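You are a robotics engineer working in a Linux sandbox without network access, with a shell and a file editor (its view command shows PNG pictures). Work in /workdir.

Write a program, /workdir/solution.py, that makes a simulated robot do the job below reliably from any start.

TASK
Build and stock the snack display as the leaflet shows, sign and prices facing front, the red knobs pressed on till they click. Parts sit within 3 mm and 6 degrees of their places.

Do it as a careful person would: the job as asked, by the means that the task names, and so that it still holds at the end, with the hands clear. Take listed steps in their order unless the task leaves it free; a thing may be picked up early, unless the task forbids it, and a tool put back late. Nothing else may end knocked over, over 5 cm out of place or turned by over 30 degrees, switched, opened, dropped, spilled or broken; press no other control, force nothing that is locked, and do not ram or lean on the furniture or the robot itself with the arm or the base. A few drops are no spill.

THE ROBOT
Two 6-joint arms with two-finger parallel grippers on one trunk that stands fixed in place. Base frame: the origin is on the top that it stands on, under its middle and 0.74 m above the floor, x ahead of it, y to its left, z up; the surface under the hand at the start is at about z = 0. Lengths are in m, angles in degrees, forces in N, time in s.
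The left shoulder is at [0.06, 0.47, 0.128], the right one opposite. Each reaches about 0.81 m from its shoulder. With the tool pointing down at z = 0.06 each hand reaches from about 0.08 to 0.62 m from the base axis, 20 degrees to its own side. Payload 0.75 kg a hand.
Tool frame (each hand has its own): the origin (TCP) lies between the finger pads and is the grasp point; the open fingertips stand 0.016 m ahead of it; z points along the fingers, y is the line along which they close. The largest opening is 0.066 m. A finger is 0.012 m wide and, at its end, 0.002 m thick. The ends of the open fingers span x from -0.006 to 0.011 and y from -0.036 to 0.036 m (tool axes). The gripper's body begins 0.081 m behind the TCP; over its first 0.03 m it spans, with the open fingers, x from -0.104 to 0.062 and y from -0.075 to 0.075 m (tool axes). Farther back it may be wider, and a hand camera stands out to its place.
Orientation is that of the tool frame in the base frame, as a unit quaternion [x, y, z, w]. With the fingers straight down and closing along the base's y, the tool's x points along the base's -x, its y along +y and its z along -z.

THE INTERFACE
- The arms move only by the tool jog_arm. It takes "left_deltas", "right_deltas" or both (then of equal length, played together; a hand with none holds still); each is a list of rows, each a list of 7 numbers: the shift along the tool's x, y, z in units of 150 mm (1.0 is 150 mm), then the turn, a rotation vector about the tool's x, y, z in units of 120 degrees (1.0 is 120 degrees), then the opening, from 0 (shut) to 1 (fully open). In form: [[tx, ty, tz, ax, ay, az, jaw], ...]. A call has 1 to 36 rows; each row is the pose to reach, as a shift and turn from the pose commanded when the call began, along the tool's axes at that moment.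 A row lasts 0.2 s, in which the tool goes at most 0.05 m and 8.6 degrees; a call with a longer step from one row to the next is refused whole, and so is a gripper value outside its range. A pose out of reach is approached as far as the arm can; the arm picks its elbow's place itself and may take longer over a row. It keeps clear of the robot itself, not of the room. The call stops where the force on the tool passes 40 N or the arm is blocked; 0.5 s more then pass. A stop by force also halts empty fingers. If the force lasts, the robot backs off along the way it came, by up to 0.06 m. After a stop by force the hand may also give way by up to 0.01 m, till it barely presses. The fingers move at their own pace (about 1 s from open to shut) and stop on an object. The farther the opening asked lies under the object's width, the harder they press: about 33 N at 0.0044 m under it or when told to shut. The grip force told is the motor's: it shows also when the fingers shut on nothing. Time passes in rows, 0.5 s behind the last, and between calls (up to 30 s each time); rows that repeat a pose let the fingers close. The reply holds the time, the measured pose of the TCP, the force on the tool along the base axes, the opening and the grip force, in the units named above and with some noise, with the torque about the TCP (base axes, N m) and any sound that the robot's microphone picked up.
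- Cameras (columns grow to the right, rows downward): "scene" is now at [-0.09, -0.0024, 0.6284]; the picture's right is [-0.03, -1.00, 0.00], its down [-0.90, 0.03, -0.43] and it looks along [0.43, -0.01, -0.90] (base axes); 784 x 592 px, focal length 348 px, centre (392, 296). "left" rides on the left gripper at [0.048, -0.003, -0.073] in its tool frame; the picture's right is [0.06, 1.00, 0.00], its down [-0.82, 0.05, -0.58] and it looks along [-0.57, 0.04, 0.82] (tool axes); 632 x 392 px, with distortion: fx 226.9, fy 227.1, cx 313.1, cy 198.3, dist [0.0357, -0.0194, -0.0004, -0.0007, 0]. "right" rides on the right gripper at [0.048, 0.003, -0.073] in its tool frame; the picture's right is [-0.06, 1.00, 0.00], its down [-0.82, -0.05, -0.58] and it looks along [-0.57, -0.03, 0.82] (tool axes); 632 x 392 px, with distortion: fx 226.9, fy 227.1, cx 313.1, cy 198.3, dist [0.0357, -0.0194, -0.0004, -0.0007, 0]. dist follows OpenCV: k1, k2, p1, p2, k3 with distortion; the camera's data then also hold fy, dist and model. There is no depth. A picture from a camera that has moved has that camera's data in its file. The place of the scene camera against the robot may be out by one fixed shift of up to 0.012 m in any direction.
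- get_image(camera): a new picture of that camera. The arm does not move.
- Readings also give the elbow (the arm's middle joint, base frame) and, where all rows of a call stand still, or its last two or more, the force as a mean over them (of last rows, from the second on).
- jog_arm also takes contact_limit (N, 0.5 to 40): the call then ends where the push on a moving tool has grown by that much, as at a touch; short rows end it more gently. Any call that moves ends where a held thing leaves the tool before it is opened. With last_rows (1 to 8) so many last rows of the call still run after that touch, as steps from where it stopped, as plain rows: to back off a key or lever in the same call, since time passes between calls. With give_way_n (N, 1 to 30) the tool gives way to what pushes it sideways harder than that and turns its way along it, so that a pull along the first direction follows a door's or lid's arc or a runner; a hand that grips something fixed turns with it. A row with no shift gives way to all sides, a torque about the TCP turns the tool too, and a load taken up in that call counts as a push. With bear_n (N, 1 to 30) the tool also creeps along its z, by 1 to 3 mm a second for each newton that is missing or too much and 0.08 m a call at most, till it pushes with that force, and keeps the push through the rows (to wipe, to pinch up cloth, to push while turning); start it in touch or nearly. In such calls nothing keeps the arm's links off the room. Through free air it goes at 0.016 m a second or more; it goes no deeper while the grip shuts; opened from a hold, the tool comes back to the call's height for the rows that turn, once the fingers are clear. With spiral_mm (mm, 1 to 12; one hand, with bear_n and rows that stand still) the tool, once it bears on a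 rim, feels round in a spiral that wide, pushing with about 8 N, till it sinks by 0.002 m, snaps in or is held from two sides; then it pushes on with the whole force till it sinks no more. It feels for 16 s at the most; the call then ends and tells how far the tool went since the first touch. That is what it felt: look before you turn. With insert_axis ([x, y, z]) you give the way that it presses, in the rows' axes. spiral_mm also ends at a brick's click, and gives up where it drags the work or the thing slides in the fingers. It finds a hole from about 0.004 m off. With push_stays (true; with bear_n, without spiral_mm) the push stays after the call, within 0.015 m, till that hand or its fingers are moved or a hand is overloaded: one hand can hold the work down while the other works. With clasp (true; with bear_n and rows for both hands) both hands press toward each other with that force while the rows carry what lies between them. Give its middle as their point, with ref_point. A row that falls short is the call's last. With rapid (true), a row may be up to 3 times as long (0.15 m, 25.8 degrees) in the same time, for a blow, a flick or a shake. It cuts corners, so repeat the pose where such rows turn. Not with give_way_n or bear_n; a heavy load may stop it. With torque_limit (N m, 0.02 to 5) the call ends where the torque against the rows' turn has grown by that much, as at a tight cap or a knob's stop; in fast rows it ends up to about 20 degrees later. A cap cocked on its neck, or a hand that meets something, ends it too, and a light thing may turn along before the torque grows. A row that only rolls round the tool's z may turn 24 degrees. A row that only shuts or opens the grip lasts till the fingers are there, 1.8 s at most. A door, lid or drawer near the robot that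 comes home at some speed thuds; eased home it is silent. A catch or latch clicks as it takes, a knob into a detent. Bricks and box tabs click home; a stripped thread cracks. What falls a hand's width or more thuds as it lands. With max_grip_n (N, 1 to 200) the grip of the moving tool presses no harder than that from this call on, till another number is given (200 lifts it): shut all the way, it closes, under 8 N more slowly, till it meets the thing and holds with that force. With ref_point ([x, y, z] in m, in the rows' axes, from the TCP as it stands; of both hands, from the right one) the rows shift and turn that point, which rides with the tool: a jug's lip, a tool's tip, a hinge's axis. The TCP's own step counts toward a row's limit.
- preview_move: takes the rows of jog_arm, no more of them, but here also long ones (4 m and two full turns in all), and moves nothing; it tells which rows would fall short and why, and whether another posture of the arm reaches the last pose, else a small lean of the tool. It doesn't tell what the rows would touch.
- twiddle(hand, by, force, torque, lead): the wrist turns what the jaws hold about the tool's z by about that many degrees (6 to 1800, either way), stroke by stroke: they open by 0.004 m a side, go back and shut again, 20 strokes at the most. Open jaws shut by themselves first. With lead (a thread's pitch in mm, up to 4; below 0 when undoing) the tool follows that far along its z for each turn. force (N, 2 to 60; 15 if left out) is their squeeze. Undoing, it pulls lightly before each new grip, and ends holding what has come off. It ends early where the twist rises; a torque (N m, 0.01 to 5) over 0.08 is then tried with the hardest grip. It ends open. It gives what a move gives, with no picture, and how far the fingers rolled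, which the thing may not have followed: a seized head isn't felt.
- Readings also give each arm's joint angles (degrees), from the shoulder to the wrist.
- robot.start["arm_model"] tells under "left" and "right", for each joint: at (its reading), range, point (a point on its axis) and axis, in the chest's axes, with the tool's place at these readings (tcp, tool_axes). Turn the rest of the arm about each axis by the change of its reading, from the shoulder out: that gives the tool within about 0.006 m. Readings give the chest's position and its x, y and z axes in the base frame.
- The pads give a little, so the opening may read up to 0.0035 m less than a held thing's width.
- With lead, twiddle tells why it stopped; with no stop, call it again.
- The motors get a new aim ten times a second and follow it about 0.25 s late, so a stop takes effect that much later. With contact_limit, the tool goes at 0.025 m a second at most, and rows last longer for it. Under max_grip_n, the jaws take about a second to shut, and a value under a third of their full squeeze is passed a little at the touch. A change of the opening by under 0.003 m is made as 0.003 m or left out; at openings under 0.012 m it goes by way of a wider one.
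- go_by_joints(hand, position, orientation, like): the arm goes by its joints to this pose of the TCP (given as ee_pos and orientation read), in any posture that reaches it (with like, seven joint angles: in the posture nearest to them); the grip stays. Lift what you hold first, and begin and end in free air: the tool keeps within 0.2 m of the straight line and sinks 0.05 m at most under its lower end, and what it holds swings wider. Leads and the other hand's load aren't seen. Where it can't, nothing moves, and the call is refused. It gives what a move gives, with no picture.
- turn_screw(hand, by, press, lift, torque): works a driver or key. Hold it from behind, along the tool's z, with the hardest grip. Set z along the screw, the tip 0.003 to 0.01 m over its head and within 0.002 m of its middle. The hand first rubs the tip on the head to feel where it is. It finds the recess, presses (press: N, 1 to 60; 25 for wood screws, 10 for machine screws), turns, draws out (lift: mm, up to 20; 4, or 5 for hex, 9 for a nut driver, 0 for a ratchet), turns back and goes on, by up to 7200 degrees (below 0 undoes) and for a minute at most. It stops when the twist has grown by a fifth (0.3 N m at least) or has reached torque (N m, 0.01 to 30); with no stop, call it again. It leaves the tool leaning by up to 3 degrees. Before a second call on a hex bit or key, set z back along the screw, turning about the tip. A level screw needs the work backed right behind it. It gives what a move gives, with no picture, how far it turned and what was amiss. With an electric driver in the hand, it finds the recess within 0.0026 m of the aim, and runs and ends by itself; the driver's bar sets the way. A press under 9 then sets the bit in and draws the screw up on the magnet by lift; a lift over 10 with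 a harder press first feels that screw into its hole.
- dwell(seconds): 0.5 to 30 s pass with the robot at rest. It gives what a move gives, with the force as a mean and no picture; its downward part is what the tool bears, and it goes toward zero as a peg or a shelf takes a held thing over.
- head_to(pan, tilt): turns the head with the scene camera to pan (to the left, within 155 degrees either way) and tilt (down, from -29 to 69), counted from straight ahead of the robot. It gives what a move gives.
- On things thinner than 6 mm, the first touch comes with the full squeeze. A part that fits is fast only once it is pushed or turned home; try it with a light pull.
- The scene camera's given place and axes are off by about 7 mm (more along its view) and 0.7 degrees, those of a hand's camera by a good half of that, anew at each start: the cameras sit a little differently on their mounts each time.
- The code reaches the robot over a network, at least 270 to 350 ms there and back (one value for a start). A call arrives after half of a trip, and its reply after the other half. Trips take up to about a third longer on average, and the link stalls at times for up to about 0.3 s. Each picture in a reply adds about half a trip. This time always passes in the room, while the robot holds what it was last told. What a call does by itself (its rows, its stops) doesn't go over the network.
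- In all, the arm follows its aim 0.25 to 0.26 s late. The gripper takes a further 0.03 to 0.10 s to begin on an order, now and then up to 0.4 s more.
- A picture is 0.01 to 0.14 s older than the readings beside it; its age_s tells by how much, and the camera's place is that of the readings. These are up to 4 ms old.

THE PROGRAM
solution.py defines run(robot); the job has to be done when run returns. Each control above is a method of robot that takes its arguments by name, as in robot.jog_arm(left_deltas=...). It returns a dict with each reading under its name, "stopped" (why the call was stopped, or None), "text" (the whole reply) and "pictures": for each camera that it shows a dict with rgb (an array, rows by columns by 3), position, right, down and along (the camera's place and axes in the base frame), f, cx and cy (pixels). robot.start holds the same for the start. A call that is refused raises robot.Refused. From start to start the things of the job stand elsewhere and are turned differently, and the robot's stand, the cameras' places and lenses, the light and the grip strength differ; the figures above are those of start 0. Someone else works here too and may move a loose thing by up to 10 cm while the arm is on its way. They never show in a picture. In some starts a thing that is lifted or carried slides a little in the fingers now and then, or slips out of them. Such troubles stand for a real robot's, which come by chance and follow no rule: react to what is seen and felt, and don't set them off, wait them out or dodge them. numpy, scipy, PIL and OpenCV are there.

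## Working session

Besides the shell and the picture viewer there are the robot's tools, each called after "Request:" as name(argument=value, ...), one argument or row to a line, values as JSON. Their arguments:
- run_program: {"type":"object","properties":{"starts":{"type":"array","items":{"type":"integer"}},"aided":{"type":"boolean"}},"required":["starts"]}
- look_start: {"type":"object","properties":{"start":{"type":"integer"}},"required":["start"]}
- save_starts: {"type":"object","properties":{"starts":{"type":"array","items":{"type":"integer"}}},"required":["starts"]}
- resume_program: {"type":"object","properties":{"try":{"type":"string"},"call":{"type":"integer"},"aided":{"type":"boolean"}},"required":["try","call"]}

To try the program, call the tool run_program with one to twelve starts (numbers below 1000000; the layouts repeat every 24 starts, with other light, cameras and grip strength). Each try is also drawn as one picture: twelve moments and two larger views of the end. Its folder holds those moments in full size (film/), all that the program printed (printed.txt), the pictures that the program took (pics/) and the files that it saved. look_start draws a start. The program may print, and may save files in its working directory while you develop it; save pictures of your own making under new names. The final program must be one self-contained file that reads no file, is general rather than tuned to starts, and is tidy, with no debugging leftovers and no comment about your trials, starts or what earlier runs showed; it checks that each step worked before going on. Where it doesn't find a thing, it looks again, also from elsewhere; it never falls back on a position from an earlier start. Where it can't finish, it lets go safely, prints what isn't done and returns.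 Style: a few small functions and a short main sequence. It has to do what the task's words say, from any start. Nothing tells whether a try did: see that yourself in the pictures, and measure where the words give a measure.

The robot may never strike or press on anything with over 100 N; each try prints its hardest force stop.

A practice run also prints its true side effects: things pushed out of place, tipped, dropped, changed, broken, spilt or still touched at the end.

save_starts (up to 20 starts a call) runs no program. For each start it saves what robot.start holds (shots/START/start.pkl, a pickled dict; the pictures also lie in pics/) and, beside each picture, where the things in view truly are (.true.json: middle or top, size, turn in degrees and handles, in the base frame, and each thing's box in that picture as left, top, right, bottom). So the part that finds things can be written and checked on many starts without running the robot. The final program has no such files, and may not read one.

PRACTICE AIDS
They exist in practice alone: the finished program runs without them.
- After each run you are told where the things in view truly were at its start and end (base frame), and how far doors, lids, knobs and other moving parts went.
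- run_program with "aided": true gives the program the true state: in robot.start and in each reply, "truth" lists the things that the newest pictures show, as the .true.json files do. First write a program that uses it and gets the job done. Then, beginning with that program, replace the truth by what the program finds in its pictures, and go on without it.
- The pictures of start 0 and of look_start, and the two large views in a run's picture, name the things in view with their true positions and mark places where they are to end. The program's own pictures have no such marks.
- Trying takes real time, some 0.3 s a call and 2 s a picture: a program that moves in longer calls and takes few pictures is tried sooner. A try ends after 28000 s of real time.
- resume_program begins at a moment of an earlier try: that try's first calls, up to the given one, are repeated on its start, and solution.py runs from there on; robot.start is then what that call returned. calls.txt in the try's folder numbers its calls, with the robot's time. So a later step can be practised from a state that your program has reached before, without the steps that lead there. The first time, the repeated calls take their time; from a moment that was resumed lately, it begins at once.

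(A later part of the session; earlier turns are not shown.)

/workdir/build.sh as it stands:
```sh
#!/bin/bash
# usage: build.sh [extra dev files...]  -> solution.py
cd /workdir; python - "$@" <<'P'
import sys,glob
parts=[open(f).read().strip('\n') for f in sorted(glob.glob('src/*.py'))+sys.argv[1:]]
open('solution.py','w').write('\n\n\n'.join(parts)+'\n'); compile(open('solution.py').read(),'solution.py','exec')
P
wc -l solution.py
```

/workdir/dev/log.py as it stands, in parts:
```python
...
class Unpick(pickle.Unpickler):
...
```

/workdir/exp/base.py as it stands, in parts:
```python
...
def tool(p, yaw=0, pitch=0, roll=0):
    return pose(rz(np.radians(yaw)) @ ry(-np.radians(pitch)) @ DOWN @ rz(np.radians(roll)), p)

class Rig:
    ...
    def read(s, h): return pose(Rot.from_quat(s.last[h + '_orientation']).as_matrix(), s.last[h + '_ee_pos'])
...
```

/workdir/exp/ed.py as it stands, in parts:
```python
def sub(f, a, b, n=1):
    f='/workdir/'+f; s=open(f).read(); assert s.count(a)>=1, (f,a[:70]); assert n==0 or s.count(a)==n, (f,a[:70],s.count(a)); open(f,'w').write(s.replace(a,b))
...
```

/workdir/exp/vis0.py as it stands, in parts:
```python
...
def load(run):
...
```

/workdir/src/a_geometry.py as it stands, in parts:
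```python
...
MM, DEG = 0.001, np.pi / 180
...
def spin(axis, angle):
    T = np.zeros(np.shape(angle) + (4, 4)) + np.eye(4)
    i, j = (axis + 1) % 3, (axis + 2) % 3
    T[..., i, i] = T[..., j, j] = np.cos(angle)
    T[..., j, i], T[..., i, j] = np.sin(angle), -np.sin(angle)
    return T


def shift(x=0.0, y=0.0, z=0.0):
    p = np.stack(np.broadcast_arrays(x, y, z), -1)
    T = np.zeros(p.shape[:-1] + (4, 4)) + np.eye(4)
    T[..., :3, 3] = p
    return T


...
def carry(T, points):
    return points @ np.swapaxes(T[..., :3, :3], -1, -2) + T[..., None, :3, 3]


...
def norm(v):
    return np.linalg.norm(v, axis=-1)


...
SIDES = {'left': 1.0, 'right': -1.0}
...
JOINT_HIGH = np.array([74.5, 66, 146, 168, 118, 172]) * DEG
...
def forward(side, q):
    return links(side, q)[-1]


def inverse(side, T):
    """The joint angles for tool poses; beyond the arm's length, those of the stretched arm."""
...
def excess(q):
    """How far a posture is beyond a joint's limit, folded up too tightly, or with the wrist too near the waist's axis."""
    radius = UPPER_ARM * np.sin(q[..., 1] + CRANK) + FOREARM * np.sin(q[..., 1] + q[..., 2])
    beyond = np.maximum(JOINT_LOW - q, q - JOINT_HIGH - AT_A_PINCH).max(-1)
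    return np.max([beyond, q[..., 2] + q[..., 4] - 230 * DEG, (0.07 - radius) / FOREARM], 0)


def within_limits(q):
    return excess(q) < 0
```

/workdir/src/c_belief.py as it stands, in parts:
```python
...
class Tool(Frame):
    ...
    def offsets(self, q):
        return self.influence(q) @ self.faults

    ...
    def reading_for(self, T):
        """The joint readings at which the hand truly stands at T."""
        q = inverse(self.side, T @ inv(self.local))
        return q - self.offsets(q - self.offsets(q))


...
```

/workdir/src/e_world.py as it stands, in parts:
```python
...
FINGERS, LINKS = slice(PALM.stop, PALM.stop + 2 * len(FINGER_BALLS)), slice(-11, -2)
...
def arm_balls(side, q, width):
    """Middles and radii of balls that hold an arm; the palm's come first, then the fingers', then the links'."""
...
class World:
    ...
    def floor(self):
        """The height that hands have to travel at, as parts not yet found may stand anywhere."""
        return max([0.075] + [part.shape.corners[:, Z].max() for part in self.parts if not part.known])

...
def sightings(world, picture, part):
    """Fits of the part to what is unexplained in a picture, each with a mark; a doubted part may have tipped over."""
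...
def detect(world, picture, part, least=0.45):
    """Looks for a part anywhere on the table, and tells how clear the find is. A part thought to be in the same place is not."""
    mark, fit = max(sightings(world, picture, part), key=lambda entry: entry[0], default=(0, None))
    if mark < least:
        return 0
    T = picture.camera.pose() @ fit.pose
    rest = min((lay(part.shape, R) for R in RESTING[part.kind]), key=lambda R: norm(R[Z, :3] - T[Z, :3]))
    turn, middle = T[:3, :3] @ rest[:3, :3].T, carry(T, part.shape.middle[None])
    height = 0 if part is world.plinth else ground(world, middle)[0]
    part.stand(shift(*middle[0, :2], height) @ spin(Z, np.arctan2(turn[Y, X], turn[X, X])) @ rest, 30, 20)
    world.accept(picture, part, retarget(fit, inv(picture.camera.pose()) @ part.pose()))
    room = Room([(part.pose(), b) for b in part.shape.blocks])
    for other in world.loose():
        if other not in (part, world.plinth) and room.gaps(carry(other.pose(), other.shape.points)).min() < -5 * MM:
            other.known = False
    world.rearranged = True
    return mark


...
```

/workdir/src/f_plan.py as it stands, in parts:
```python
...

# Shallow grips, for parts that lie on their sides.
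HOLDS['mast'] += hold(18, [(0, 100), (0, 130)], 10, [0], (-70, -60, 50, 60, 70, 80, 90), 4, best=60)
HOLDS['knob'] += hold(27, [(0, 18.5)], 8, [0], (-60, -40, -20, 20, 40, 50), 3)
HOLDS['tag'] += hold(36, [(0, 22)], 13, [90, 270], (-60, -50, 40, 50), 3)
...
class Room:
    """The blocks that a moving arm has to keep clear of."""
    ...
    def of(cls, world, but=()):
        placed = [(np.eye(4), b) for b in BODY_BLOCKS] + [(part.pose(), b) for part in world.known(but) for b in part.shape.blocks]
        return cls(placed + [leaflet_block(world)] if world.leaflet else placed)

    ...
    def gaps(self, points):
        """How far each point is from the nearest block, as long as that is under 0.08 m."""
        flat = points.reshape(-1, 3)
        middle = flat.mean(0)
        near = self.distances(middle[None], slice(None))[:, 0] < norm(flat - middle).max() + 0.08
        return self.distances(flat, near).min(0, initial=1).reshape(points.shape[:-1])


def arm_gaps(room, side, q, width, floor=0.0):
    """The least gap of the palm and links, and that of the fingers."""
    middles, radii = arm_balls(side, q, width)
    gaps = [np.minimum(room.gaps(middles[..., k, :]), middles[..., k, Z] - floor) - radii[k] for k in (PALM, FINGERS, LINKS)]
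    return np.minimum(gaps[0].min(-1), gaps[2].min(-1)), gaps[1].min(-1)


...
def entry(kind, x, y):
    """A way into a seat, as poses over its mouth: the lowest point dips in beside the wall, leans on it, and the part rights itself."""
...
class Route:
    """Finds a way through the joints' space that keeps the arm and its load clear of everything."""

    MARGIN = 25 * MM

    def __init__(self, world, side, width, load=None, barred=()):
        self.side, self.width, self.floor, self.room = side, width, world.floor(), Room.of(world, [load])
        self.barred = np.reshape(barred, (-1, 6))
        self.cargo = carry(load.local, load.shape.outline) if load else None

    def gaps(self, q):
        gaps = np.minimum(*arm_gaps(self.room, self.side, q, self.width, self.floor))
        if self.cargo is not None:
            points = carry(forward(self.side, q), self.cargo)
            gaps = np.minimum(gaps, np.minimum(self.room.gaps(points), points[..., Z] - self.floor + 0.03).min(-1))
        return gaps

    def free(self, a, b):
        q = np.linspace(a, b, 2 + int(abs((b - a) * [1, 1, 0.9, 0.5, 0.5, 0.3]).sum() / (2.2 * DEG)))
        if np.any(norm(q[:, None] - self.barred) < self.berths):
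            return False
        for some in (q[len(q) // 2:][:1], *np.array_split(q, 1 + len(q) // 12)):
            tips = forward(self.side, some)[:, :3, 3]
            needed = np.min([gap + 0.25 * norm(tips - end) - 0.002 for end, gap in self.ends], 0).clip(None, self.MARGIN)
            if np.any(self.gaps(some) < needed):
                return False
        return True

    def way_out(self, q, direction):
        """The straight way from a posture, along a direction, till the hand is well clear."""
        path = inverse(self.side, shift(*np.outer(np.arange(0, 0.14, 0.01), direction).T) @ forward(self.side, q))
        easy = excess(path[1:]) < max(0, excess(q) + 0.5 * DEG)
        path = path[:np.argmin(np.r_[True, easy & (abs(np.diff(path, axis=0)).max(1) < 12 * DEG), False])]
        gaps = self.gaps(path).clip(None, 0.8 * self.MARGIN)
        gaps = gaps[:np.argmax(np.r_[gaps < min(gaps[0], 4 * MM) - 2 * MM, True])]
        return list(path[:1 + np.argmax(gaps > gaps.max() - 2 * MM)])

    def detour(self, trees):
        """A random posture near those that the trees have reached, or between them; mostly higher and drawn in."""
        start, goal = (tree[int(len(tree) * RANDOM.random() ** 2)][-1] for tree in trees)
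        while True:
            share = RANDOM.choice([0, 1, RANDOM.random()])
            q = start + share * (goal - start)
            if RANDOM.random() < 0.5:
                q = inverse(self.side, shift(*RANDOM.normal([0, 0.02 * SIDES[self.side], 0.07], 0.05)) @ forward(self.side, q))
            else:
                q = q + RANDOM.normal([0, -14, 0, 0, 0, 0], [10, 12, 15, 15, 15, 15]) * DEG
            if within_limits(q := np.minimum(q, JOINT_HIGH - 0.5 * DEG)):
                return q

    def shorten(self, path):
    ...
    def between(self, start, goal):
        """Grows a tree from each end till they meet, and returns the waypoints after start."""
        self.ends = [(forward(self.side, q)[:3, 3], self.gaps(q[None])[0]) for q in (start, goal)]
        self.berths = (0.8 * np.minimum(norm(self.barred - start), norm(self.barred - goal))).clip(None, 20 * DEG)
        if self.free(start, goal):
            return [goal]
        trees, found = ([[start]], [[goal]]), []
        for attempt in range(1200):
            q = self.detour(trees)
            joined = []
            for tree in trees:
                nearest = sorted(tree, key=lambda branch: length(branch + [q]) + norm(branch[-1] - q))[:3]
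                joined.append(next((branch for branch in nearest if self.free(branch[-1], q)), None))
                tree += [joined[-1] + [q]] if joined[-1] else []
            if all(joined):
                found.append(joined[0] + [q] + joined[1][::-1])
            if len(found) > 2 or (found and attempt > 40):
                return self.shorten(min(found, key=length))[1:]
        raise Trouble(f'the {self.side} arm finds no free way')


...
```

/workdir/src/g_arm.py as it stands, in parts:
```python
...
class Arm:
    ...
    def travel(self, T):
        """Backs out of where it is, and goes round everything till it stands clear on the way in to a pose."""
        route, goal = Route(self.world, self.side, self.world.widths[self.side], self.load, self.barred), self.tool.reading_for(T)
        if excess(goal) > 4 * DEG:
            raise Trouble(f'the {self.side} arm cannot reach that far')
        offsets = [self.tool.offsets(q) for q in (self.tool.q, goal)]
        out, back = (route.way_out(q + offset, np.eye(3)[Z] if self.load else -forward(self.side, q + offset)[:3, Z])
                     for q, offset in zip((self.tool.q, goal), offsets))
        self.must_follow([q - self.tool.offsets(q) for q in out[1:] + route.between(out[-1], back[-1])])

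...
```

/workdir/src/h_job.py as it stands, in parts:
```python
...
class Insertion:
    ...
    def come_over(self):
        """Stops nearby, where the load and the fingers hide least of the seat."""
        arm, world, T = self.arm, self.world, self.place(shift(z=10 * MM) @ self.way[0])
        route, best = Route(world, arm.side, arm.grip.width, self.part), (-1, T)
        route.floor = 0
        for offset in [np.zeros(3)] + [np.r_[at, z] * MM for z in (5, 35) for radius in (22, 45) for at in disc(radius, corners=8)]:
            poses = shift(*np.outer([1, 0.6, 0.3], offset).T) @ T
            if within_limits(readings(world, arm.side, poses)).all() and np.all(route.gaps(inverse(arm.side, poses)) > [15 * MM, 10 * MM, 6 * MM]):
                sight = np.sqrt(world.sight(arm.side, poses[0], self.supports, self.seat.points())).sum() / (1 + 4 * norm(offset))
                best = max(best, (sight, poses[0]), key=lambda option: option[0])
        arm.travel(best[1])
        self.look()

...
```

```bash
cd /workdir && cat exp/ed.py && cat > /tmp/e1.py <<'EOF'
exec(open('/workdir/exp/ed.py').read())
sub(F, '''    MARGIN = 25 * MM

    def __init__(self, world, side, width, load=None, barred=()):
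        self.side, self.width, self.floor, self.room = side, width, world.floor(), Room.of(world, [load])
        self.barred = np.reshape(barred, (-1, 6))
''', '''    def __init__(self, world, side, width, load=None, barred=(), floor=0.0):
        self.side, self.width, self.floor, self.room = side, width, floor, Room.of(world, [load])
        self.offsets = world.tools[side].offsets(world.tools[side].q)
        self.barred, self.margin = np.reshape(barred, (-1, 6)) + self.offsets, 25 * MM
''')
sub(F, ".clip(None, self.MARGIN)", ".clip(None, self.margin)")
sub(F, "        easy = excess(path[1:]) < max(0, excess(q) + 0.5 * DEG)\n", "        easy = excess(path[1:] - self.offsets) < max(0, excess(q - self.offsets) + 0.5 * DEG)\n")
sub(F, "0.8 * self.MARGIN", "0.8 * self.margin")
sub(F, '''            if within_limits(q := np.minimum(q, JOINT_HIGH - 0.5 * DEG)):
                return q
''', '''            if within_limits(q := np.minimum(q - self.offsets, JOINT_HIGH - 0.5 * DEG)):
                return q + self.offsets
''')
sub(F, '''        """Grows a tree from each end till they meet, and returns the waypoints after start."""''', '''        """Grows a tree from each end till they meet, with less margin the longer that takes; returns the waypoints after start."""''')
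sub(F, '''            q = self.detour(trees)
            joined = []
''', '''            q, joined, self.margin = self.detour(trees), [], np.interp(attempt, [150, 900], [25 * MM, 9 * MM])
''')
sub(G, '''        route, goal = Route(self.world, self.side, self.world.widths[self.side], self.load, self.barred), self.tool.reading_for(T)
''', '''        route = Route(self.world, self.side, self.world.widths[self.side], self.load, self.barred, self.world.floor())
        goal = self.tool.reading_for(T)
''')
sub(H, '''        route.floor = 0
''', '')
sub(F, '''}

# Shallow grips''', '''}
# Shallow grips''')
sub(W, '''    mark, fit = max(sightings(world, picture, part), key=lambda entry: entry[0], default=(0, None))
    if mark < least:
        return 0
''', '''    found = [(mark, fit) for mark, fit in sightings(world, picture, part) if mark >= least]
    if not found:
        return 0
    mark, fit = max(found, key=lambda entry: entry[0] + 0.12 * np.log(entry[1].count))
''')
EOF
python /tmp/e1.py && ./build.sh && grep -n "count" src/d_vision.py | head -20; sed -n 1,60p exp/lying.py
```

```text
def sub(f, a, b, n=1):
    f='/workdir/'+f; s=open(f).read(); assert s.count(a)>=1, (f,a[:70]); assert n==0 or s.count(a)==n, (f,a[:70],s.count(a)); open(f,'w').write(s.replace(a,b))
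A,B,C,V,W,F,G,H=['src/'+n+'.py' for n in 'a_geometry b_parts c_belief d_vision e_world f_plan g_arm h_job'.split()]
2029 solution.py
205:        self.edges = self.shown = self.count = self.merit = 0
212:        self.count, self.shown, self.edges = len(outline), len(outline) / outline.whole, weights.mean()
"""can fallen parts be taken and stood up?"""
exec(open('/workdir/exp/st.py').read())
w,st=world_of(0); w.plinth.stand(shift(.5,-.3),1,1); rng=np.random.default_rng(0)
for kind in sys.argv[1:] or list(RESTING)[1:]:
    a=next(a for a in w.parts if a.kind==kind)
    for R in RESTING[kind][1:]:
        out=[]
        for k in range(10):
            a.stand(shift(rng.uniform(.15,.45),rng.uniform(-.1,.3))@spin(Z,k*36*DEG)@lay(a.shape,R),1,1)
            takes=sorted(ways_to_take(w,Room.of(w,[a]),a),key=lambda t:t.cost); takes=[t for t in takes if np.isfinite(t.cost)]
            try:
                m=plan_rest(w,a,takes[:14]); G=m.grip.pose; out.append('w%d/%d(%.0f)'%(m.grip.width/MM,np.arctan2(G[2,0],-G[2,2])/DEG,m.cost))
            except Trouble: out.append('-%d'%len(takes))
        print(kind,R[2,:3].round(1),*out,flush=True)
    a.known=False
```

```bash
cd /workdir && export OMP_NUM_THREADS=1 && (D=/tmp/mock1 DROP="0 5 13" timeout 570 python exp/mock.py 13 > /tmp/m13.txt 2>&1 &) ; D=/tmp/mock2 MOVE="-4 1" DROP="12 14" timeout 570 python exp/mock.py 5 > /tmp/m5.txt 2>&1; sleep 5; tail -n 25 /tmp/m13.txt | cut -c1-200; echo ------; tail -n 25 /tmp/m5.txt | cut -c1-200
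```

```text
------
   MOCK: moved ('header', 'yellow') [0.04 0.04 0.  ]
Trouble: the header is not where it was
Trouble: the header does not go in
   MOCK: moved ('plinth', 'black') [ 0.06 -0.03  0.  ]
Trouble: the place for the header is not where it was
   MOCK: dropped ('shelf', 'white') [0.36 0.36 0.02] [0. 1. 0.]
Trouble: the shelf has slipped out of the fingers
Trouble: no hand can take the shelf
Trouble: no hand can take the shelf
Trouble: no hand can take the shelf
Trouble: no hand can take the shelf
Trouble: no hand can take the shelf
Trouble: no hand can take the shelf
Trouble: no hand can take the shelf
Not in place: upper shelf, upper green bag, upper pink bag, upper blue bag, lower green bag, lower pink bag, lower blue bag, pink tag, green tag, blue tag
MOCK sim 814 s, 303 calls, 175 pictures, cpu 233 s
header[-1.1, 79.2, 151.0] shelf[0.1, -37.0, 22.0] knob[-99.7, 78.8, 208.0] knob[96.5, 80.3, 208.0] mast[-99.4, 79.5, 10.0] mast[96.9, 79.6, 10.0] riser[-106.2, 24.5, 22.0] riser[108.5, 26.0, 22.0]
```

```bash
cd /workdir && export OMP_NUM_THREADS=1 && ./build.sh dev/log.py && (D=/tmp/mock1 DROP="0 5 13" timeout 1500 python -u exp/mock.py 13 > /tmp/m13.txt 2>&1 &) ; sleep 420; cat /tmp/m13.txt | cut -c1-200; ls /tmp/mock1 | tail -3; tail -n 5 /tmp/mock1/log.txt | cut -c1-200
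```

```text
2161 solution.py
   MOCK: dropped ('knob', 'red') [0.29 0.32 0.  ] [0. 0. 1.]
Trouble: the knob has slipped out of the fingers
   MOCK: dropped ('bag', 'green') [ 0.28 -0.31  0.  ] [0. 0. 1.]
Trouble: the green bag has slipped out of the fingers
   MOCK: 598 arm right ball 0 hits ('header', 'yellow') -4.9
   MOCK: 598 arm right ball 0 hits ('mast', 'tan') -6.4
   MOCK: 598 arm right ball 0 hits ('knob', 'red') -3.2
The display is built and stocked.
MOCK sim 1228 s, 457 calls, 214 pictures, cpu 302 s
header[0.0, 79.8, 151.0] shelf[-0.4, 25.3, 62.0] shelf[-0.8, -34.5, 22.0] bag[-67.0, 25.4, 70.0] bag[-67.5, -31.4, 30.0] bag[0.6, 25.4, 70.0] bag[-1.6, -35.3, 30.0] bag[65.5, 26.1, 70.0] bag[67.4, -38
w0667.pkl
w0670.pkl
w0672.pkl
 670 1221.6    look plinth:ok(e0.70 p1.00 s2 n233 d0.7/0.0) blue_tag:ok(e0.80 p1.00 s9 n76 d3.5/1.6)
 670 1221.6    sits [-2.5  2.4  0.6  1.  -1.1 -0.6] True
 671 1227.2 glance
 672 1227.2    look
 672 1227.2 end; cpu 302
```

```bash
cd /workdir && grep -nE "^ *(58[0-9]|59[0-9]|60[0-4]) " /tmp/mock1/log.txt | cut -c1-220; grep -n "hits" exp/mock.py | head
```

```text
582: 580 1053.4    look plinth:ok(e0.93 p1.00 s0 n222 d0.1/0.0) pink_tag:ok(e0.88 p1.00 s1 n74 d1.3/0.6)
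583: 580 1053.4    sits [-1.1 -0.5  0.4  0.3 -0.5  0.1] True
584: 580 1053.4 ===== green tag
585: 580 1053.4 glance
586: 581 1053.4    look pink_bag:NO(e0.41 p0.83 s0 n39 d0.0/0.0)
587: 582 1059.1 pick green tag [ 413. -292.   16.] right w14@-5,31 lean-40 cost5.8 to [0.1  0.04]
588: 583 1060.4    grip 28.0 -> 28.0 0 tool moved [0. 0. 0.]
589: 585 1064.3    look green_tag:ok(e0.97 p1.00 s1 n63 d0.9/0.1)
590: 587 1067.5    look green_tag:ok(e0.97 p1.00 s0 n89 d0.1/0.1)
591: 588 1070.3    approached [ 0.3  0.2 -0.2 -0.1  0.   0.1] in 1
592: 589 1071.6    grip 0.0 -> 13.0 0 tool moved [0. 0. 0.]
593: 591 1073.7    look green_tag:ok(e0.73 p0.87 s0 n93 d0.3/0.2)
594: 591 1073.7    in hand [ 0.4 -0.3  0.1 -0.1  0.   0.2]
595: 591 1073.7 set down
596: 593 1080.3    look green_tag:ok(e0.72 p0.87 s0 n93 d0.1/0.0)
597: 594 1083.5    approached [ 0.1 -0.5 -0.1 -0.  -0.1 -0. ] in 1
598: 596 1086.1    grip 28.0 -> 28.0 0 tool moved [0. 0. 0.]
599: 598 1088.2    look green_tag:ok(e0.97 p1.00 s0 n88 d0.2/0.3)
600: 599 1096.4 pick green tag [101.  41.  16.] left w36@0,32 lean30 cost1.8
601: 600 1097.7    grip 50.0 -> 50.0 0 tool moved [0. 0. 0.]
602: 602 1101.4    look green_tag:ok(e0.86 p1.00 s0 n71 d0.6/0.1)
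603: 604 1104.4    look green_tag:ok(e0.87 p0.82 s0 n96 d0.3/0.1)
67:                if g.min()<-.003 and not (KIT[j][0] in('shelf','bag') and g[PALM].min()>0 and norm((inv(T)@s.true(h))[1:2,3])<.016) and (j,k) not in s.warn: s.warn.add((j,k)); print('   MOCK:',s.calls+s.pics,'arm',h,'ball',g.argmin(),'hits',KIT[j],round(g.min()*1e3,1))
```

```bash
cd /workdir && export OMP_NUM_THREADS=1 && cat exp/st.py | head -40 && ls /tmp/mock1 | grep -E "059[0-9]|060" | tr '\n' ' '
```

```text
exec(open('/workdir/exp/lib.py').read())
exec(open('/workdir/dev/log.py').read().split('class Counted')[0])
def state(d,n): return Unpick(gzip.open((d if d.startswith('/') else '/workdir/runs/'+d)+'/state%04d.pkl'%n,'rb')).load()
def six(T): x = step_of(T); return np.r_[x[:3] / MM, x[3:] / DEG].round(1)
def why(w,part,place,rise=LIFT,play=PICK_PLAY,n=6):
    room=Room.of(w,[part]); out=[]
    for side in SIDES:
        for g in GRIPS[part.kind]:
            T=place@ALIKE[part.kind]@g.pose
            S=np.stack([T,T@shift(z=-g.back),shift(z=rise)@T],1); q=readings(w,side,S)
            over=np.nan_to_num(np.maximum(JOINT_LOW-q,q-JOINT_HIGH-AT_A_PINCH),nan=9).max(1)/DEG
            for k in range(len(T)):
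                if over[k].max()<25:
                    a,b=arm_gaps(room,side,inverse(side,S[k]),opening_for(g.width,play)); G=g.pose
                    out.append((max(over[k].max(),3-a.min()/MM,-b.min()/MM*2),side,round(g.width/MM),(G[[0,2],3]/MM).round(),round(np.arctan2(G[2,0],-G[2,2])/DEG),'over',over[k].round(),'palm',(a/MM).round(),'tips',(b/MM).round(1)))
    for o in sorted(out,key=lambda o:o[0])[:n]: print(*o[1:])
def shot(d,n):
    d=d if d.startswith('/') else '/workdir/runs/'+d
    w,data,cam,subj=Unpick(gzip.open(d+'/w%04d.pkl'%n,'rb')).load(); k=sorted(glob.glob(d+'/w*.pkl')).index(d+'/w%04d.pkl'%n)
    F=[f for f in sorted(glob.glob(d+"/pics/*.png"),key=lambda f:int(f.split("/")[-1].split("_")[0])) if "/000_" not in f]
    return w,Picture(dict(data,rgb=cv2.imread(F[k])[:,:,::-1].copy()),cam),subj
o0591.jpg o0593.jpg o0598.jpg o0602.jpg o0604.jpg o0608.jpg w0591.pkl w0593.pkl w0598.pkl w0602.pkl w0604.pkl w0608.pkl 
```

```bash
cd /workdir && export OMP_NUM_THREADS=1 && cat > /tmp/t1.py <<'EOF'
exec(open('/workdir/exp/st.py').read())
import time
w,data,cam,subj=Unpick(gzip.open('/tmp/mock1/w0598.pkl','rb')).load()
side='right'; tool=w.tools[side]
print(tool.q/DEG, tool.offsets(tool.q)/DEG)
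T=shift(0.25, 0.45 * SIDES[side], 0.28) @ spin(Y, np.pi)
for k in range(5):
    t=time.time()
    route=Route(w,side,w.widths[side],None,(),w.floor()); goal=tool.reading_for(T)
    offsets=[tool.offsets(q) for q in (tool.q,goal)]
    out,back=(route.way_out(q+o,-forward(side,q+o)[:3,Z]) for q,o in zip((tool.q,goal),offsets))
    path=out+route.between(out[-1],back[-1])
    qs=np.vstack([np.linspace(a,b,60) for a,b in zip(path,path[1:])])
    print(len(out),len(path),route.margin/MM,route.gaps(qs).min()/MM,route.gaps(qs[60*len(out):]).min()/MM,round(time.time()-t,1))
    print((np.array(path)/DEG).round())
EOF
python /tmp/t1.py; sed -n 45,70p exp/mock.py | cut -c1-260
```

```text
[ 68.6   21.83 104.11  51.25  42.86 -92.11] [ 2.03  0.09 -0.6   0.64  0.49 -0.26]
                if j==0:
                    rims={'plinth':[(disc(12.5,x,78),22) for x in (-98,98)]+[(rect(37,15,x,-82),22) for x in (-66,0,66)],'shelf':[(disc(4.4,x),24) for x in (-108,108)]+[(rect(53,27,x),24) for x in (-66,0,66)]}.get(kind,[])
                    faces+=[(dist-1e-6,carry(T,np.c_[r,np.full(len(r),z)]*MM),np.array(col)*.55) for r,z in rims if eye[2]>z*MM]
                if (kind,j) in (('tag',0),('header',2)) and eye[1]<-.007:
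                    x,y,z=(12,-7,(16,29)) if kind=='tag' else (50,-3,(36,47)); faces.append((dist-1e-6,carry(T,np.array([[-x,y,z[0]],[x,y,z[0]],[x,y,z[1]],[-x,y,z[1]]])*MM),(240,240,240) if kind=='tag' else (200,30,30)))
        for _,P,col in sorted(faces,key=lambda f:-f[0]): poly(P,col)
        d['rgb']=np.clip(cv2.GaussianBlur(cv2.resize(im,(W,H),interpolation=cv2.INTER_AREA),(0,0),.7)+s.rng.normal(0,2,(H,W,3)),0,255).astype('u1'); return d
    def get_image(s,camera): s.t+=.5; s.pics+=1; return dict(pictures={camera:s.render(camera)})
    def head_to(s,pan,tilt):
        s.scene=shift(-.08,0,.64)@spin(Z,pan*DEG)@pose(Rotation.from_matrix([[0,0,1],[-1,0,0],[0,-1,0]]),(0,0,0))@spin(X,-tilt*DEG); return s.reply()
    def preview_move(s,**k): return dict(text='every row is in reach',stopped=None)
    def dwell(s,seconds): return s.reply()
    def free(s,k,R,r):
        room=Room([(np.eye(4),b) for b in BODY_BLOCKS]+[(T,b) for j,(T,S) in enumerate(zip(s.T,s.shapes)) if j!=k and T[2,3]<.005+.02*(k>0) for b in S.blocks])
        while True:
            T=shift(*s.T[k][:2,3]+s.rng.normal(0,r,2))@R
            if room.gaps(carry(T,s.shapes[k].outline)).min()>.01: return T
    def check(s,h):
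        k=s.held[h] and s.held[h][0]; m,r=arm_balls(h,s.q[h]+s.off[h],s.w[h])
        for j,(T,S) in enumerate(zip(s.T,s.shapes)):
            if j!=k and norm(T[:3,3]-m[0])<.45:
                g=Room([(T,b) for b in S.blocks]).gaps(m)-r
                if g.min()<-.003 and not (KIT[j][0] in('shelf','bag') and g[PALM].min()>0 and norm((inv(T)@s.true(h))[1:2,3])<.016) and (j,k) not in s.warn: s.warn.add((j,k)); print('   MOCK:',s.calls+s.pics,'arm',h,'ball',g.argmin(),'hits',KIT[j],round(g.min(
    def jog_arm(s,left_deltas=None,right_deltas=None,**o):
        h='left' if left_deltas else 'right'; rows=np.array(left_deltas or right_deltas); s.calls+=1; s.t+=.9+.2*len(rows)
        P=s.cmd[h]@motion(rows[:,:6]*([.15]*3+[120*DEG]*3)); D=step_of(inv(np.array([s.cmd[h],*P[:-1]]))@P)/workdir/src/f_plan.py:78: RuntimeWarning: Mean of empty slice.
  middle = flat.mean(0)
numpy/_core/_methods.py:136: RuntimeWarning: invalid value encountered in divide
  ret = um.true_divide(
Traceback (most recent call last):
  File "/tmp/t1.py", line 14, in <module>
    print(len(out),len(path),route.margin/MM,route.gaps(qs).min()/MM,route.gaps(qs[60*len(out):]).min()/MM,round(time.time()-t,1))
                                                                     ~~~~~~~~~~^^^^^^^^^^^^^^^^^^
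  File "/workdir/src/f_plan.py", line 324, in gaps
    gaps = np.minimum(*arm_gaps(self.room, self.side, q, self.width, self.floor))
                       ~~~~~~~~^^^^^^^^^^^^^^^^^^^^^^^^^^^^^^^^^^^^^^^^^^^^^^^^^
  File "/workdir/src/f_plan.py", line 86, in arm_gaps
    gaps = [np.minimum(room.gaps(middles[..., k, :]), middles[..., k, Z] - floor) - radii[k] for k in (PALM, FINGERS, LINKS)]
                       ~~~~~~~~~^^^^^^^^^^^^^^^^^^^^
  File "/workdir/src/f_plan.py", line 79, in gaps
    near = self.distances(middle[None], slice(None))[:, 0] < norm(flat - middle).max() + 0.08
                                                             ~~~~~~~~~~~~~~~~~~~~~~~^^
ValueError: zero-size array to reduction operation maximum which has no identity
```

```bash
cd /workdir && export OMP_NUM_THREADS=1 && sed -i 's/route.gaps(qs\[60\*len(out):\]).min()\/MM/route.gaps(qs[-60:]).round(3)[::3]*1000/' /tmp/t1.py && python /tmp/t1.py 2>&1 | head -16;  sed -n 71,90p exp/mock.py | cut -c1-300
```

```text
[ 68.6   21.83 104.11  51.25  42.86 -92.11] [ 2.03  0.09 -0.6   0.64  0.49 -0.26]
15 16 25.0 -36.85983604881569 [  3.  12.  29.  50.  71.  92. 109. 115. 121. 127. 132. 136. 134. 132. 129. 127. 125. 123. 121. 119.] 0.3
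[[ 71.  22. 104.  52.  43. -92.]
 [ 70.  21. 104.  51.  44. -92.]
 [ 69.  19. 104.  50.  45. -91.]
 [ 68.  18. 105.  50.  47. -91.]
 [ 68.  17. 105.  49.  48. -91.]
 [ 67.  15. 105.  48.  49. -90.]
 [ 66.  14. 105.  48.  50. -90.]
 [ 65.  13. 105.  47.  51. -89.]
 [ 64.  12. 106.  46.  53. -89.]
 [ 63.  11. 105.  46.  54. -89.]
 [ 62.  10. 105.  45.  55. -88.]
 [ 62.   9. 105.  45.  57. -88.]
 [ 61.   8. 105.  44.  58. -88.]
 [ 60.   7. 105.  44.  60. -87.]
        if len(rows)>36 or norm(D[:,:3]).max()>.05 or norm(D[:,3:]).max()>8.6*DEG or not 0<=rows[:,6].min()<=rows[:,6].max()<=1: raise s.Refused('rows')
        z=None
        if s.held[h]:
            k=s.held[h][0]; kind=KIT[k][0]; U=s.T[k]; r=(inv(s.T[0])@U)[:3,3]/MM
            z=0 if abs(r[0])>130 or abs(r[1])>102 else dict(mast=10,header=151,knob=208,riser=22,shelf=22 if r[1]<0 else 62,bag=30 if r[1]<0 else 70,tag=10)[kind]
        if 'bear_n' in o and kind=='knob': s.T[k]=shift(z=z*MM-U[2,3])@U; s.held[h]=(k,inv(s.true(h))@s.T[k],s.held[h][2]); return dict(s.reply(),heard='snap')
        if 'bear_n' in o:
            s.q[h]=inverse(h,shift(z=z*MM-U[2,3])@forward(h,s.q[h])); s.cmd[h]=forward(h,s.q[h]); s.T[k]=s.true(h)@s.held[h][1]; return s.reply()
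        if abs(rows[:,:6]).max()>1e-9: P=P@motion(s.rng.normal(0,[.0003]*3+[.002]*3))
        for T,row in zip(P,rows):
            a=inverse(h,T)
            if not np.isfinite(a).all() or a[0]>76.3*DEG+s.h[0]: s.cmd[h]=forward(h,s.q[h]); return dict(s.reply(),**{h+' hand out of reach':1})
            s.cmd[h]=T; s.q[h]=np.clip(s.q[h],a-s.h,a+s.h); w=row[6]*.066; E=s.true(h)
            if s.held[h]:
                k,G,wd=s.held[h]; s.T[k]=E@G
                if w>wd:
                    s.held[h]=None; U=s.T[k]
                    if abs(U[2,3]-z*MM)<.008: s.T[k]=shift(*U[:2,3],z*MM)@spin(Z,np.arctan2(U[1,0],U[0,0]))
                elif s.grabs in EV['drop'] and s.T[k][2,3]>.06:
                    EV['drop'].remove(s.grabs); s.held[h]=None; R=RESTING[KIT[k][0]]; s.T[k]=s.free(k,spin(Z,s.rng.uniform(0,6.3))@lay(s.shapes[k],R[s.rng.integers(len(R))]),.06); s.w[h]=0; print('   MOCK: dropped',KIT[k],s.T[k][:3,3],s.T[k][2,:3]); return s.reply('the held thing left the tool')
```

```bash
cd /workdir && export OMP_NUM_THREADS=1 && grep -n "arm_gaps(" src/*.py | cut -c1-170; cat > /tmp/e2.py <<'EOF'
exec(open('/workdir/exp/ed.py').read())
sub(F, '''        gaps = np.minimum(*arm_gaps(self.room, self.side, q, self.width, self.floor))
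        if self.cargo is not None:
            points = carry(forward(self.side, q), self.cargo)
            gaps = np.minimum(gaps, np.minimum(self.room.gaps(points), points[..., Z] - self.floor + 0.03).min(-1))
        return gaps
''', '''        """For each posture, the least gap to the things in the room, and the height over the floor."""
        middles, radii = arm_balls(self.side, q, self.width)
        middles, radii = middles[:, :LINKS.stop], radii[:LINKS.stop]
        gaps, heights = (self.room.gaps(middles) - radii).min(1), (middles[..., Z] - radii).min(1)
        if self.cargo is not None:
            points = carry(forward(self.side, q), self.cargo)
            gaps, heights = np.minimum(gaps, self.room.gaps(points).min(1)), np.minimum(heights, points[..., Z].min(1) + min(self.floor, 0.03))
        return np.c_[gaps, heights - self.floor]
''')
sub(F, "[gap + 0.25 * norm(tips - end) - 0.002 for end, gap in self.ends]", "[gap + 0.25 * norm(tips - end)[:, None] - 0.002 for end, gap in self.ends]")
sub(F, '''        gaps = gaps[:np.argmax(np.r_[gaps < min(gaps[0], 4 * MM) - 2 * MM, True])]
        return list(path[:1 + np.argmax(gaps > gaps.max() - 2 * MM)])
''', '''        marks = gaps[:np.argmax(np.r_[np.any(gaps < gaps[0].clip(None, 4 * MM) - 2 * MM, 1), True])] @ [1, 0.3]
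        return list(path[:1 + np.argmax(marks > marks.max() - MM)])
''')
sub(H, "np.all(route.gaps(inverse(arm.side, poses)) > [15 * MM, 10 * MM, 6 * MM])", "np.all(route.gaps(inverse(arm.side, poses)).T > [15 * MM, 10 * MM, 6 * MM])")
EOF
python /tmp/e2.py && ./build.sh && sed -i 's/print(len(out),len(path).*/print(len(out),len(path),route.margin\/MM,route.gaps(qs).min(0)\/MM,(route.gaps(np.array(path))\/MM).round().T,round(time.time()-t,1))/; /print((np.array(path)/d' /tmp/t1.py && python /tmp/t1.py; grep -n "LINKS" src/*.py | cut -c1-200
```

```text
src/f_plan.py:83:def arm_gaps(room, side, q, width, floor=0.0):
src/f_plan.py:93:    plays = [play for play in np.arange(3, 9) * MM if arm_gaps(room, side, q, opening_for(grip.width, play))[1].min() > 1.5 * MM]
src/f_plan.py:128:    palm, tips = (gaps.min(1) for gaps in arm_gaps(room, side, inverse(side, stations[chosen]), opening_for(grip.width, play)))
src/f_plan.py:129:    own = np.minimum(*arm_gaps(BODY, side, q[chosen, :4:3], opening_for(grip.width, play), -1)).min(1) - SHYNESS
src/f_plan.py:174:            palm, pads = arm_gaps(room, side, inverse(side, poses), width)
src/f_plan.py:303:    clear = np.minimum(*arm_gaps(Room.of(world), side, q, OPENING, world.floor())) > 45 * MM if len(q) else []
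src/f_plan.py:324:        gaps = np.minimum(*arm_gaps(self.room, self.side, q, self.width, self.floor))
src/h_job.py:109:        palm, pads = arm_gaps(Room.of(self.world, [self.part]), arm.side, inverse(arm.side, T), arm.grip.width)
2032 solution.py
[ 68.6   21.83 104.11  51.25  42.86 -92.11] [ 2.03  0.09 -0.6   0.64  0.49 -0.26]
2 5 21.373333333333335 [ 10.99 -36.86] [[ 11.  14.  28.  29. 118.]
 [-37. -29.  -1. 164. 189.]] 2.9
2 5 23.933333333333334 [ 10.99 -36.86] [[ 11.  14.  22. 114. 118.]
 [-37. -29. -13. 194. 189.]] 1.9
2 5 23.805333333333333 [ 10.99 -36.86] [[ 11.  14.  27.  37. 118.]
 [-37. -29.   9. 163. 189.]] 1.9
2 5 25.0 [ 10.99 -36.86] [[ 11.  14.  28.  28. 118.]
 [-37. -29.  39. 208. 189.]] 0.8
2 6 22.312 [ 10.99 -36.86] [[ 11.  14.  25.  32.  98. 118.]
 [-37. -29.   2.  74. 227. 189.]] 2.4
src/e_world.py:27:FINGERS, LINKS = slice(PALM.stop, PALM.stop + 2 * len(FINGER_BALLS)), slice(-11, -2)
src/f_plan.py:86:    gaps = [np.minimum(room.gaps(middles[..., k, :]), middles[..., k, Z] - floor) - radii[k] for k in (PALM, FINGERS, LINKS)]
src/f_plan.py:326:        middles, radii = middles[:, :LINKS.stop], radii[:LINKS.stop]
```

```bash
cd /workdir && export OMP_NUM_THREADS=1 && cat dev/ONLY dev/KEEP dev/RESUME 2>&1 | head; ./build.sh dev/log.py && (D=/tmp/mock1 timeout 560 python -u exp/mock.py 14 > /tmp/m13.txt 2>&1 &) ; D=/tmp/mock2 timeout 560 python -u exp/mock.py 19 > /tmp/m5.txt 2>&1; sleep 3; cut -c1-200 /tmp/m13.txt /tmp/m5.txt
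```

```text
0:mast header knob
3:mast header knob
7:mast header knob
*:lower tag
cat: dev/RESUME: No such file or directory
2164 solution.py
The display is built and stocked.
MOCK sim 975 s, 369 calls, 170 pictures, cpu 180 s
header[1.5, 79.1, 151.0] shelf[-0.5, 24.1, 62.0] shelf[0.6, -37.0, 22.0] bag[-66.1, 24.5, 70.0] bag[-64.8, -36.2, 30.0] bag[0.7, -36.2, 30.0] bag[0.4, 25.4, 70.0] bag[65.3, 27.3, 70.0] bag[65.4, -37.1
```

```bash
cd /workdir && sleep 45; cut -c1-200 /tmp/m13.txt; pgrep -af mock.py; tail -n 3 /tmp/mock1/log.txt | cut -c1-150; cat build.sh; grep -n "KEEP\|RESUME" dev/log.py | cut -c1-200
```

```text
The display is built and stocked.
MOCK sim 1015 s, 389 calls, 176 pictures, cpu 190 s
header[0.3, 79.7, 151.0] shelf[0.1, 24.0, 62.0] shelf[-0.2, -35.6, 22.0] bag[-66.2, -34.6, 30.0] bag[-66.3, 27.0, 70.0] bag[-2.1, -35.2, 30.0] bag[0.0, 25.6, 70.0] bag[66.8, 24.4, 70.0] bag[66.9, -33.
 565 1014.8 glance
 566 1014.8    look shelf:NO(e0.39 p0.64 s0 n128 d0.0/0.0)
 566 1014.8 end; cpu 187
#!/bin/bash
# usage: build.sh [extra dev files...]  -> solution.py
cd /workdir; python - "$@" <<'P'
import sys,glob
parts=[open(f).read().strip('\n') for f in sorted(glob.glob('src/*.py'))+sys.argv[1:]]
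open('solution.py','w').write('\n\n\n'.join(parts)+'\n'); compile(open('solution.py').read(),'solution.py','exec')
P
wc -l solution.py
75:    if os.path.exists('/workdir/dev/KEEP'):
123:        resume = open('/workdir/dev/RESUME').read().split() if os.path.exists('/workdir/dev/RESUME') else None
```

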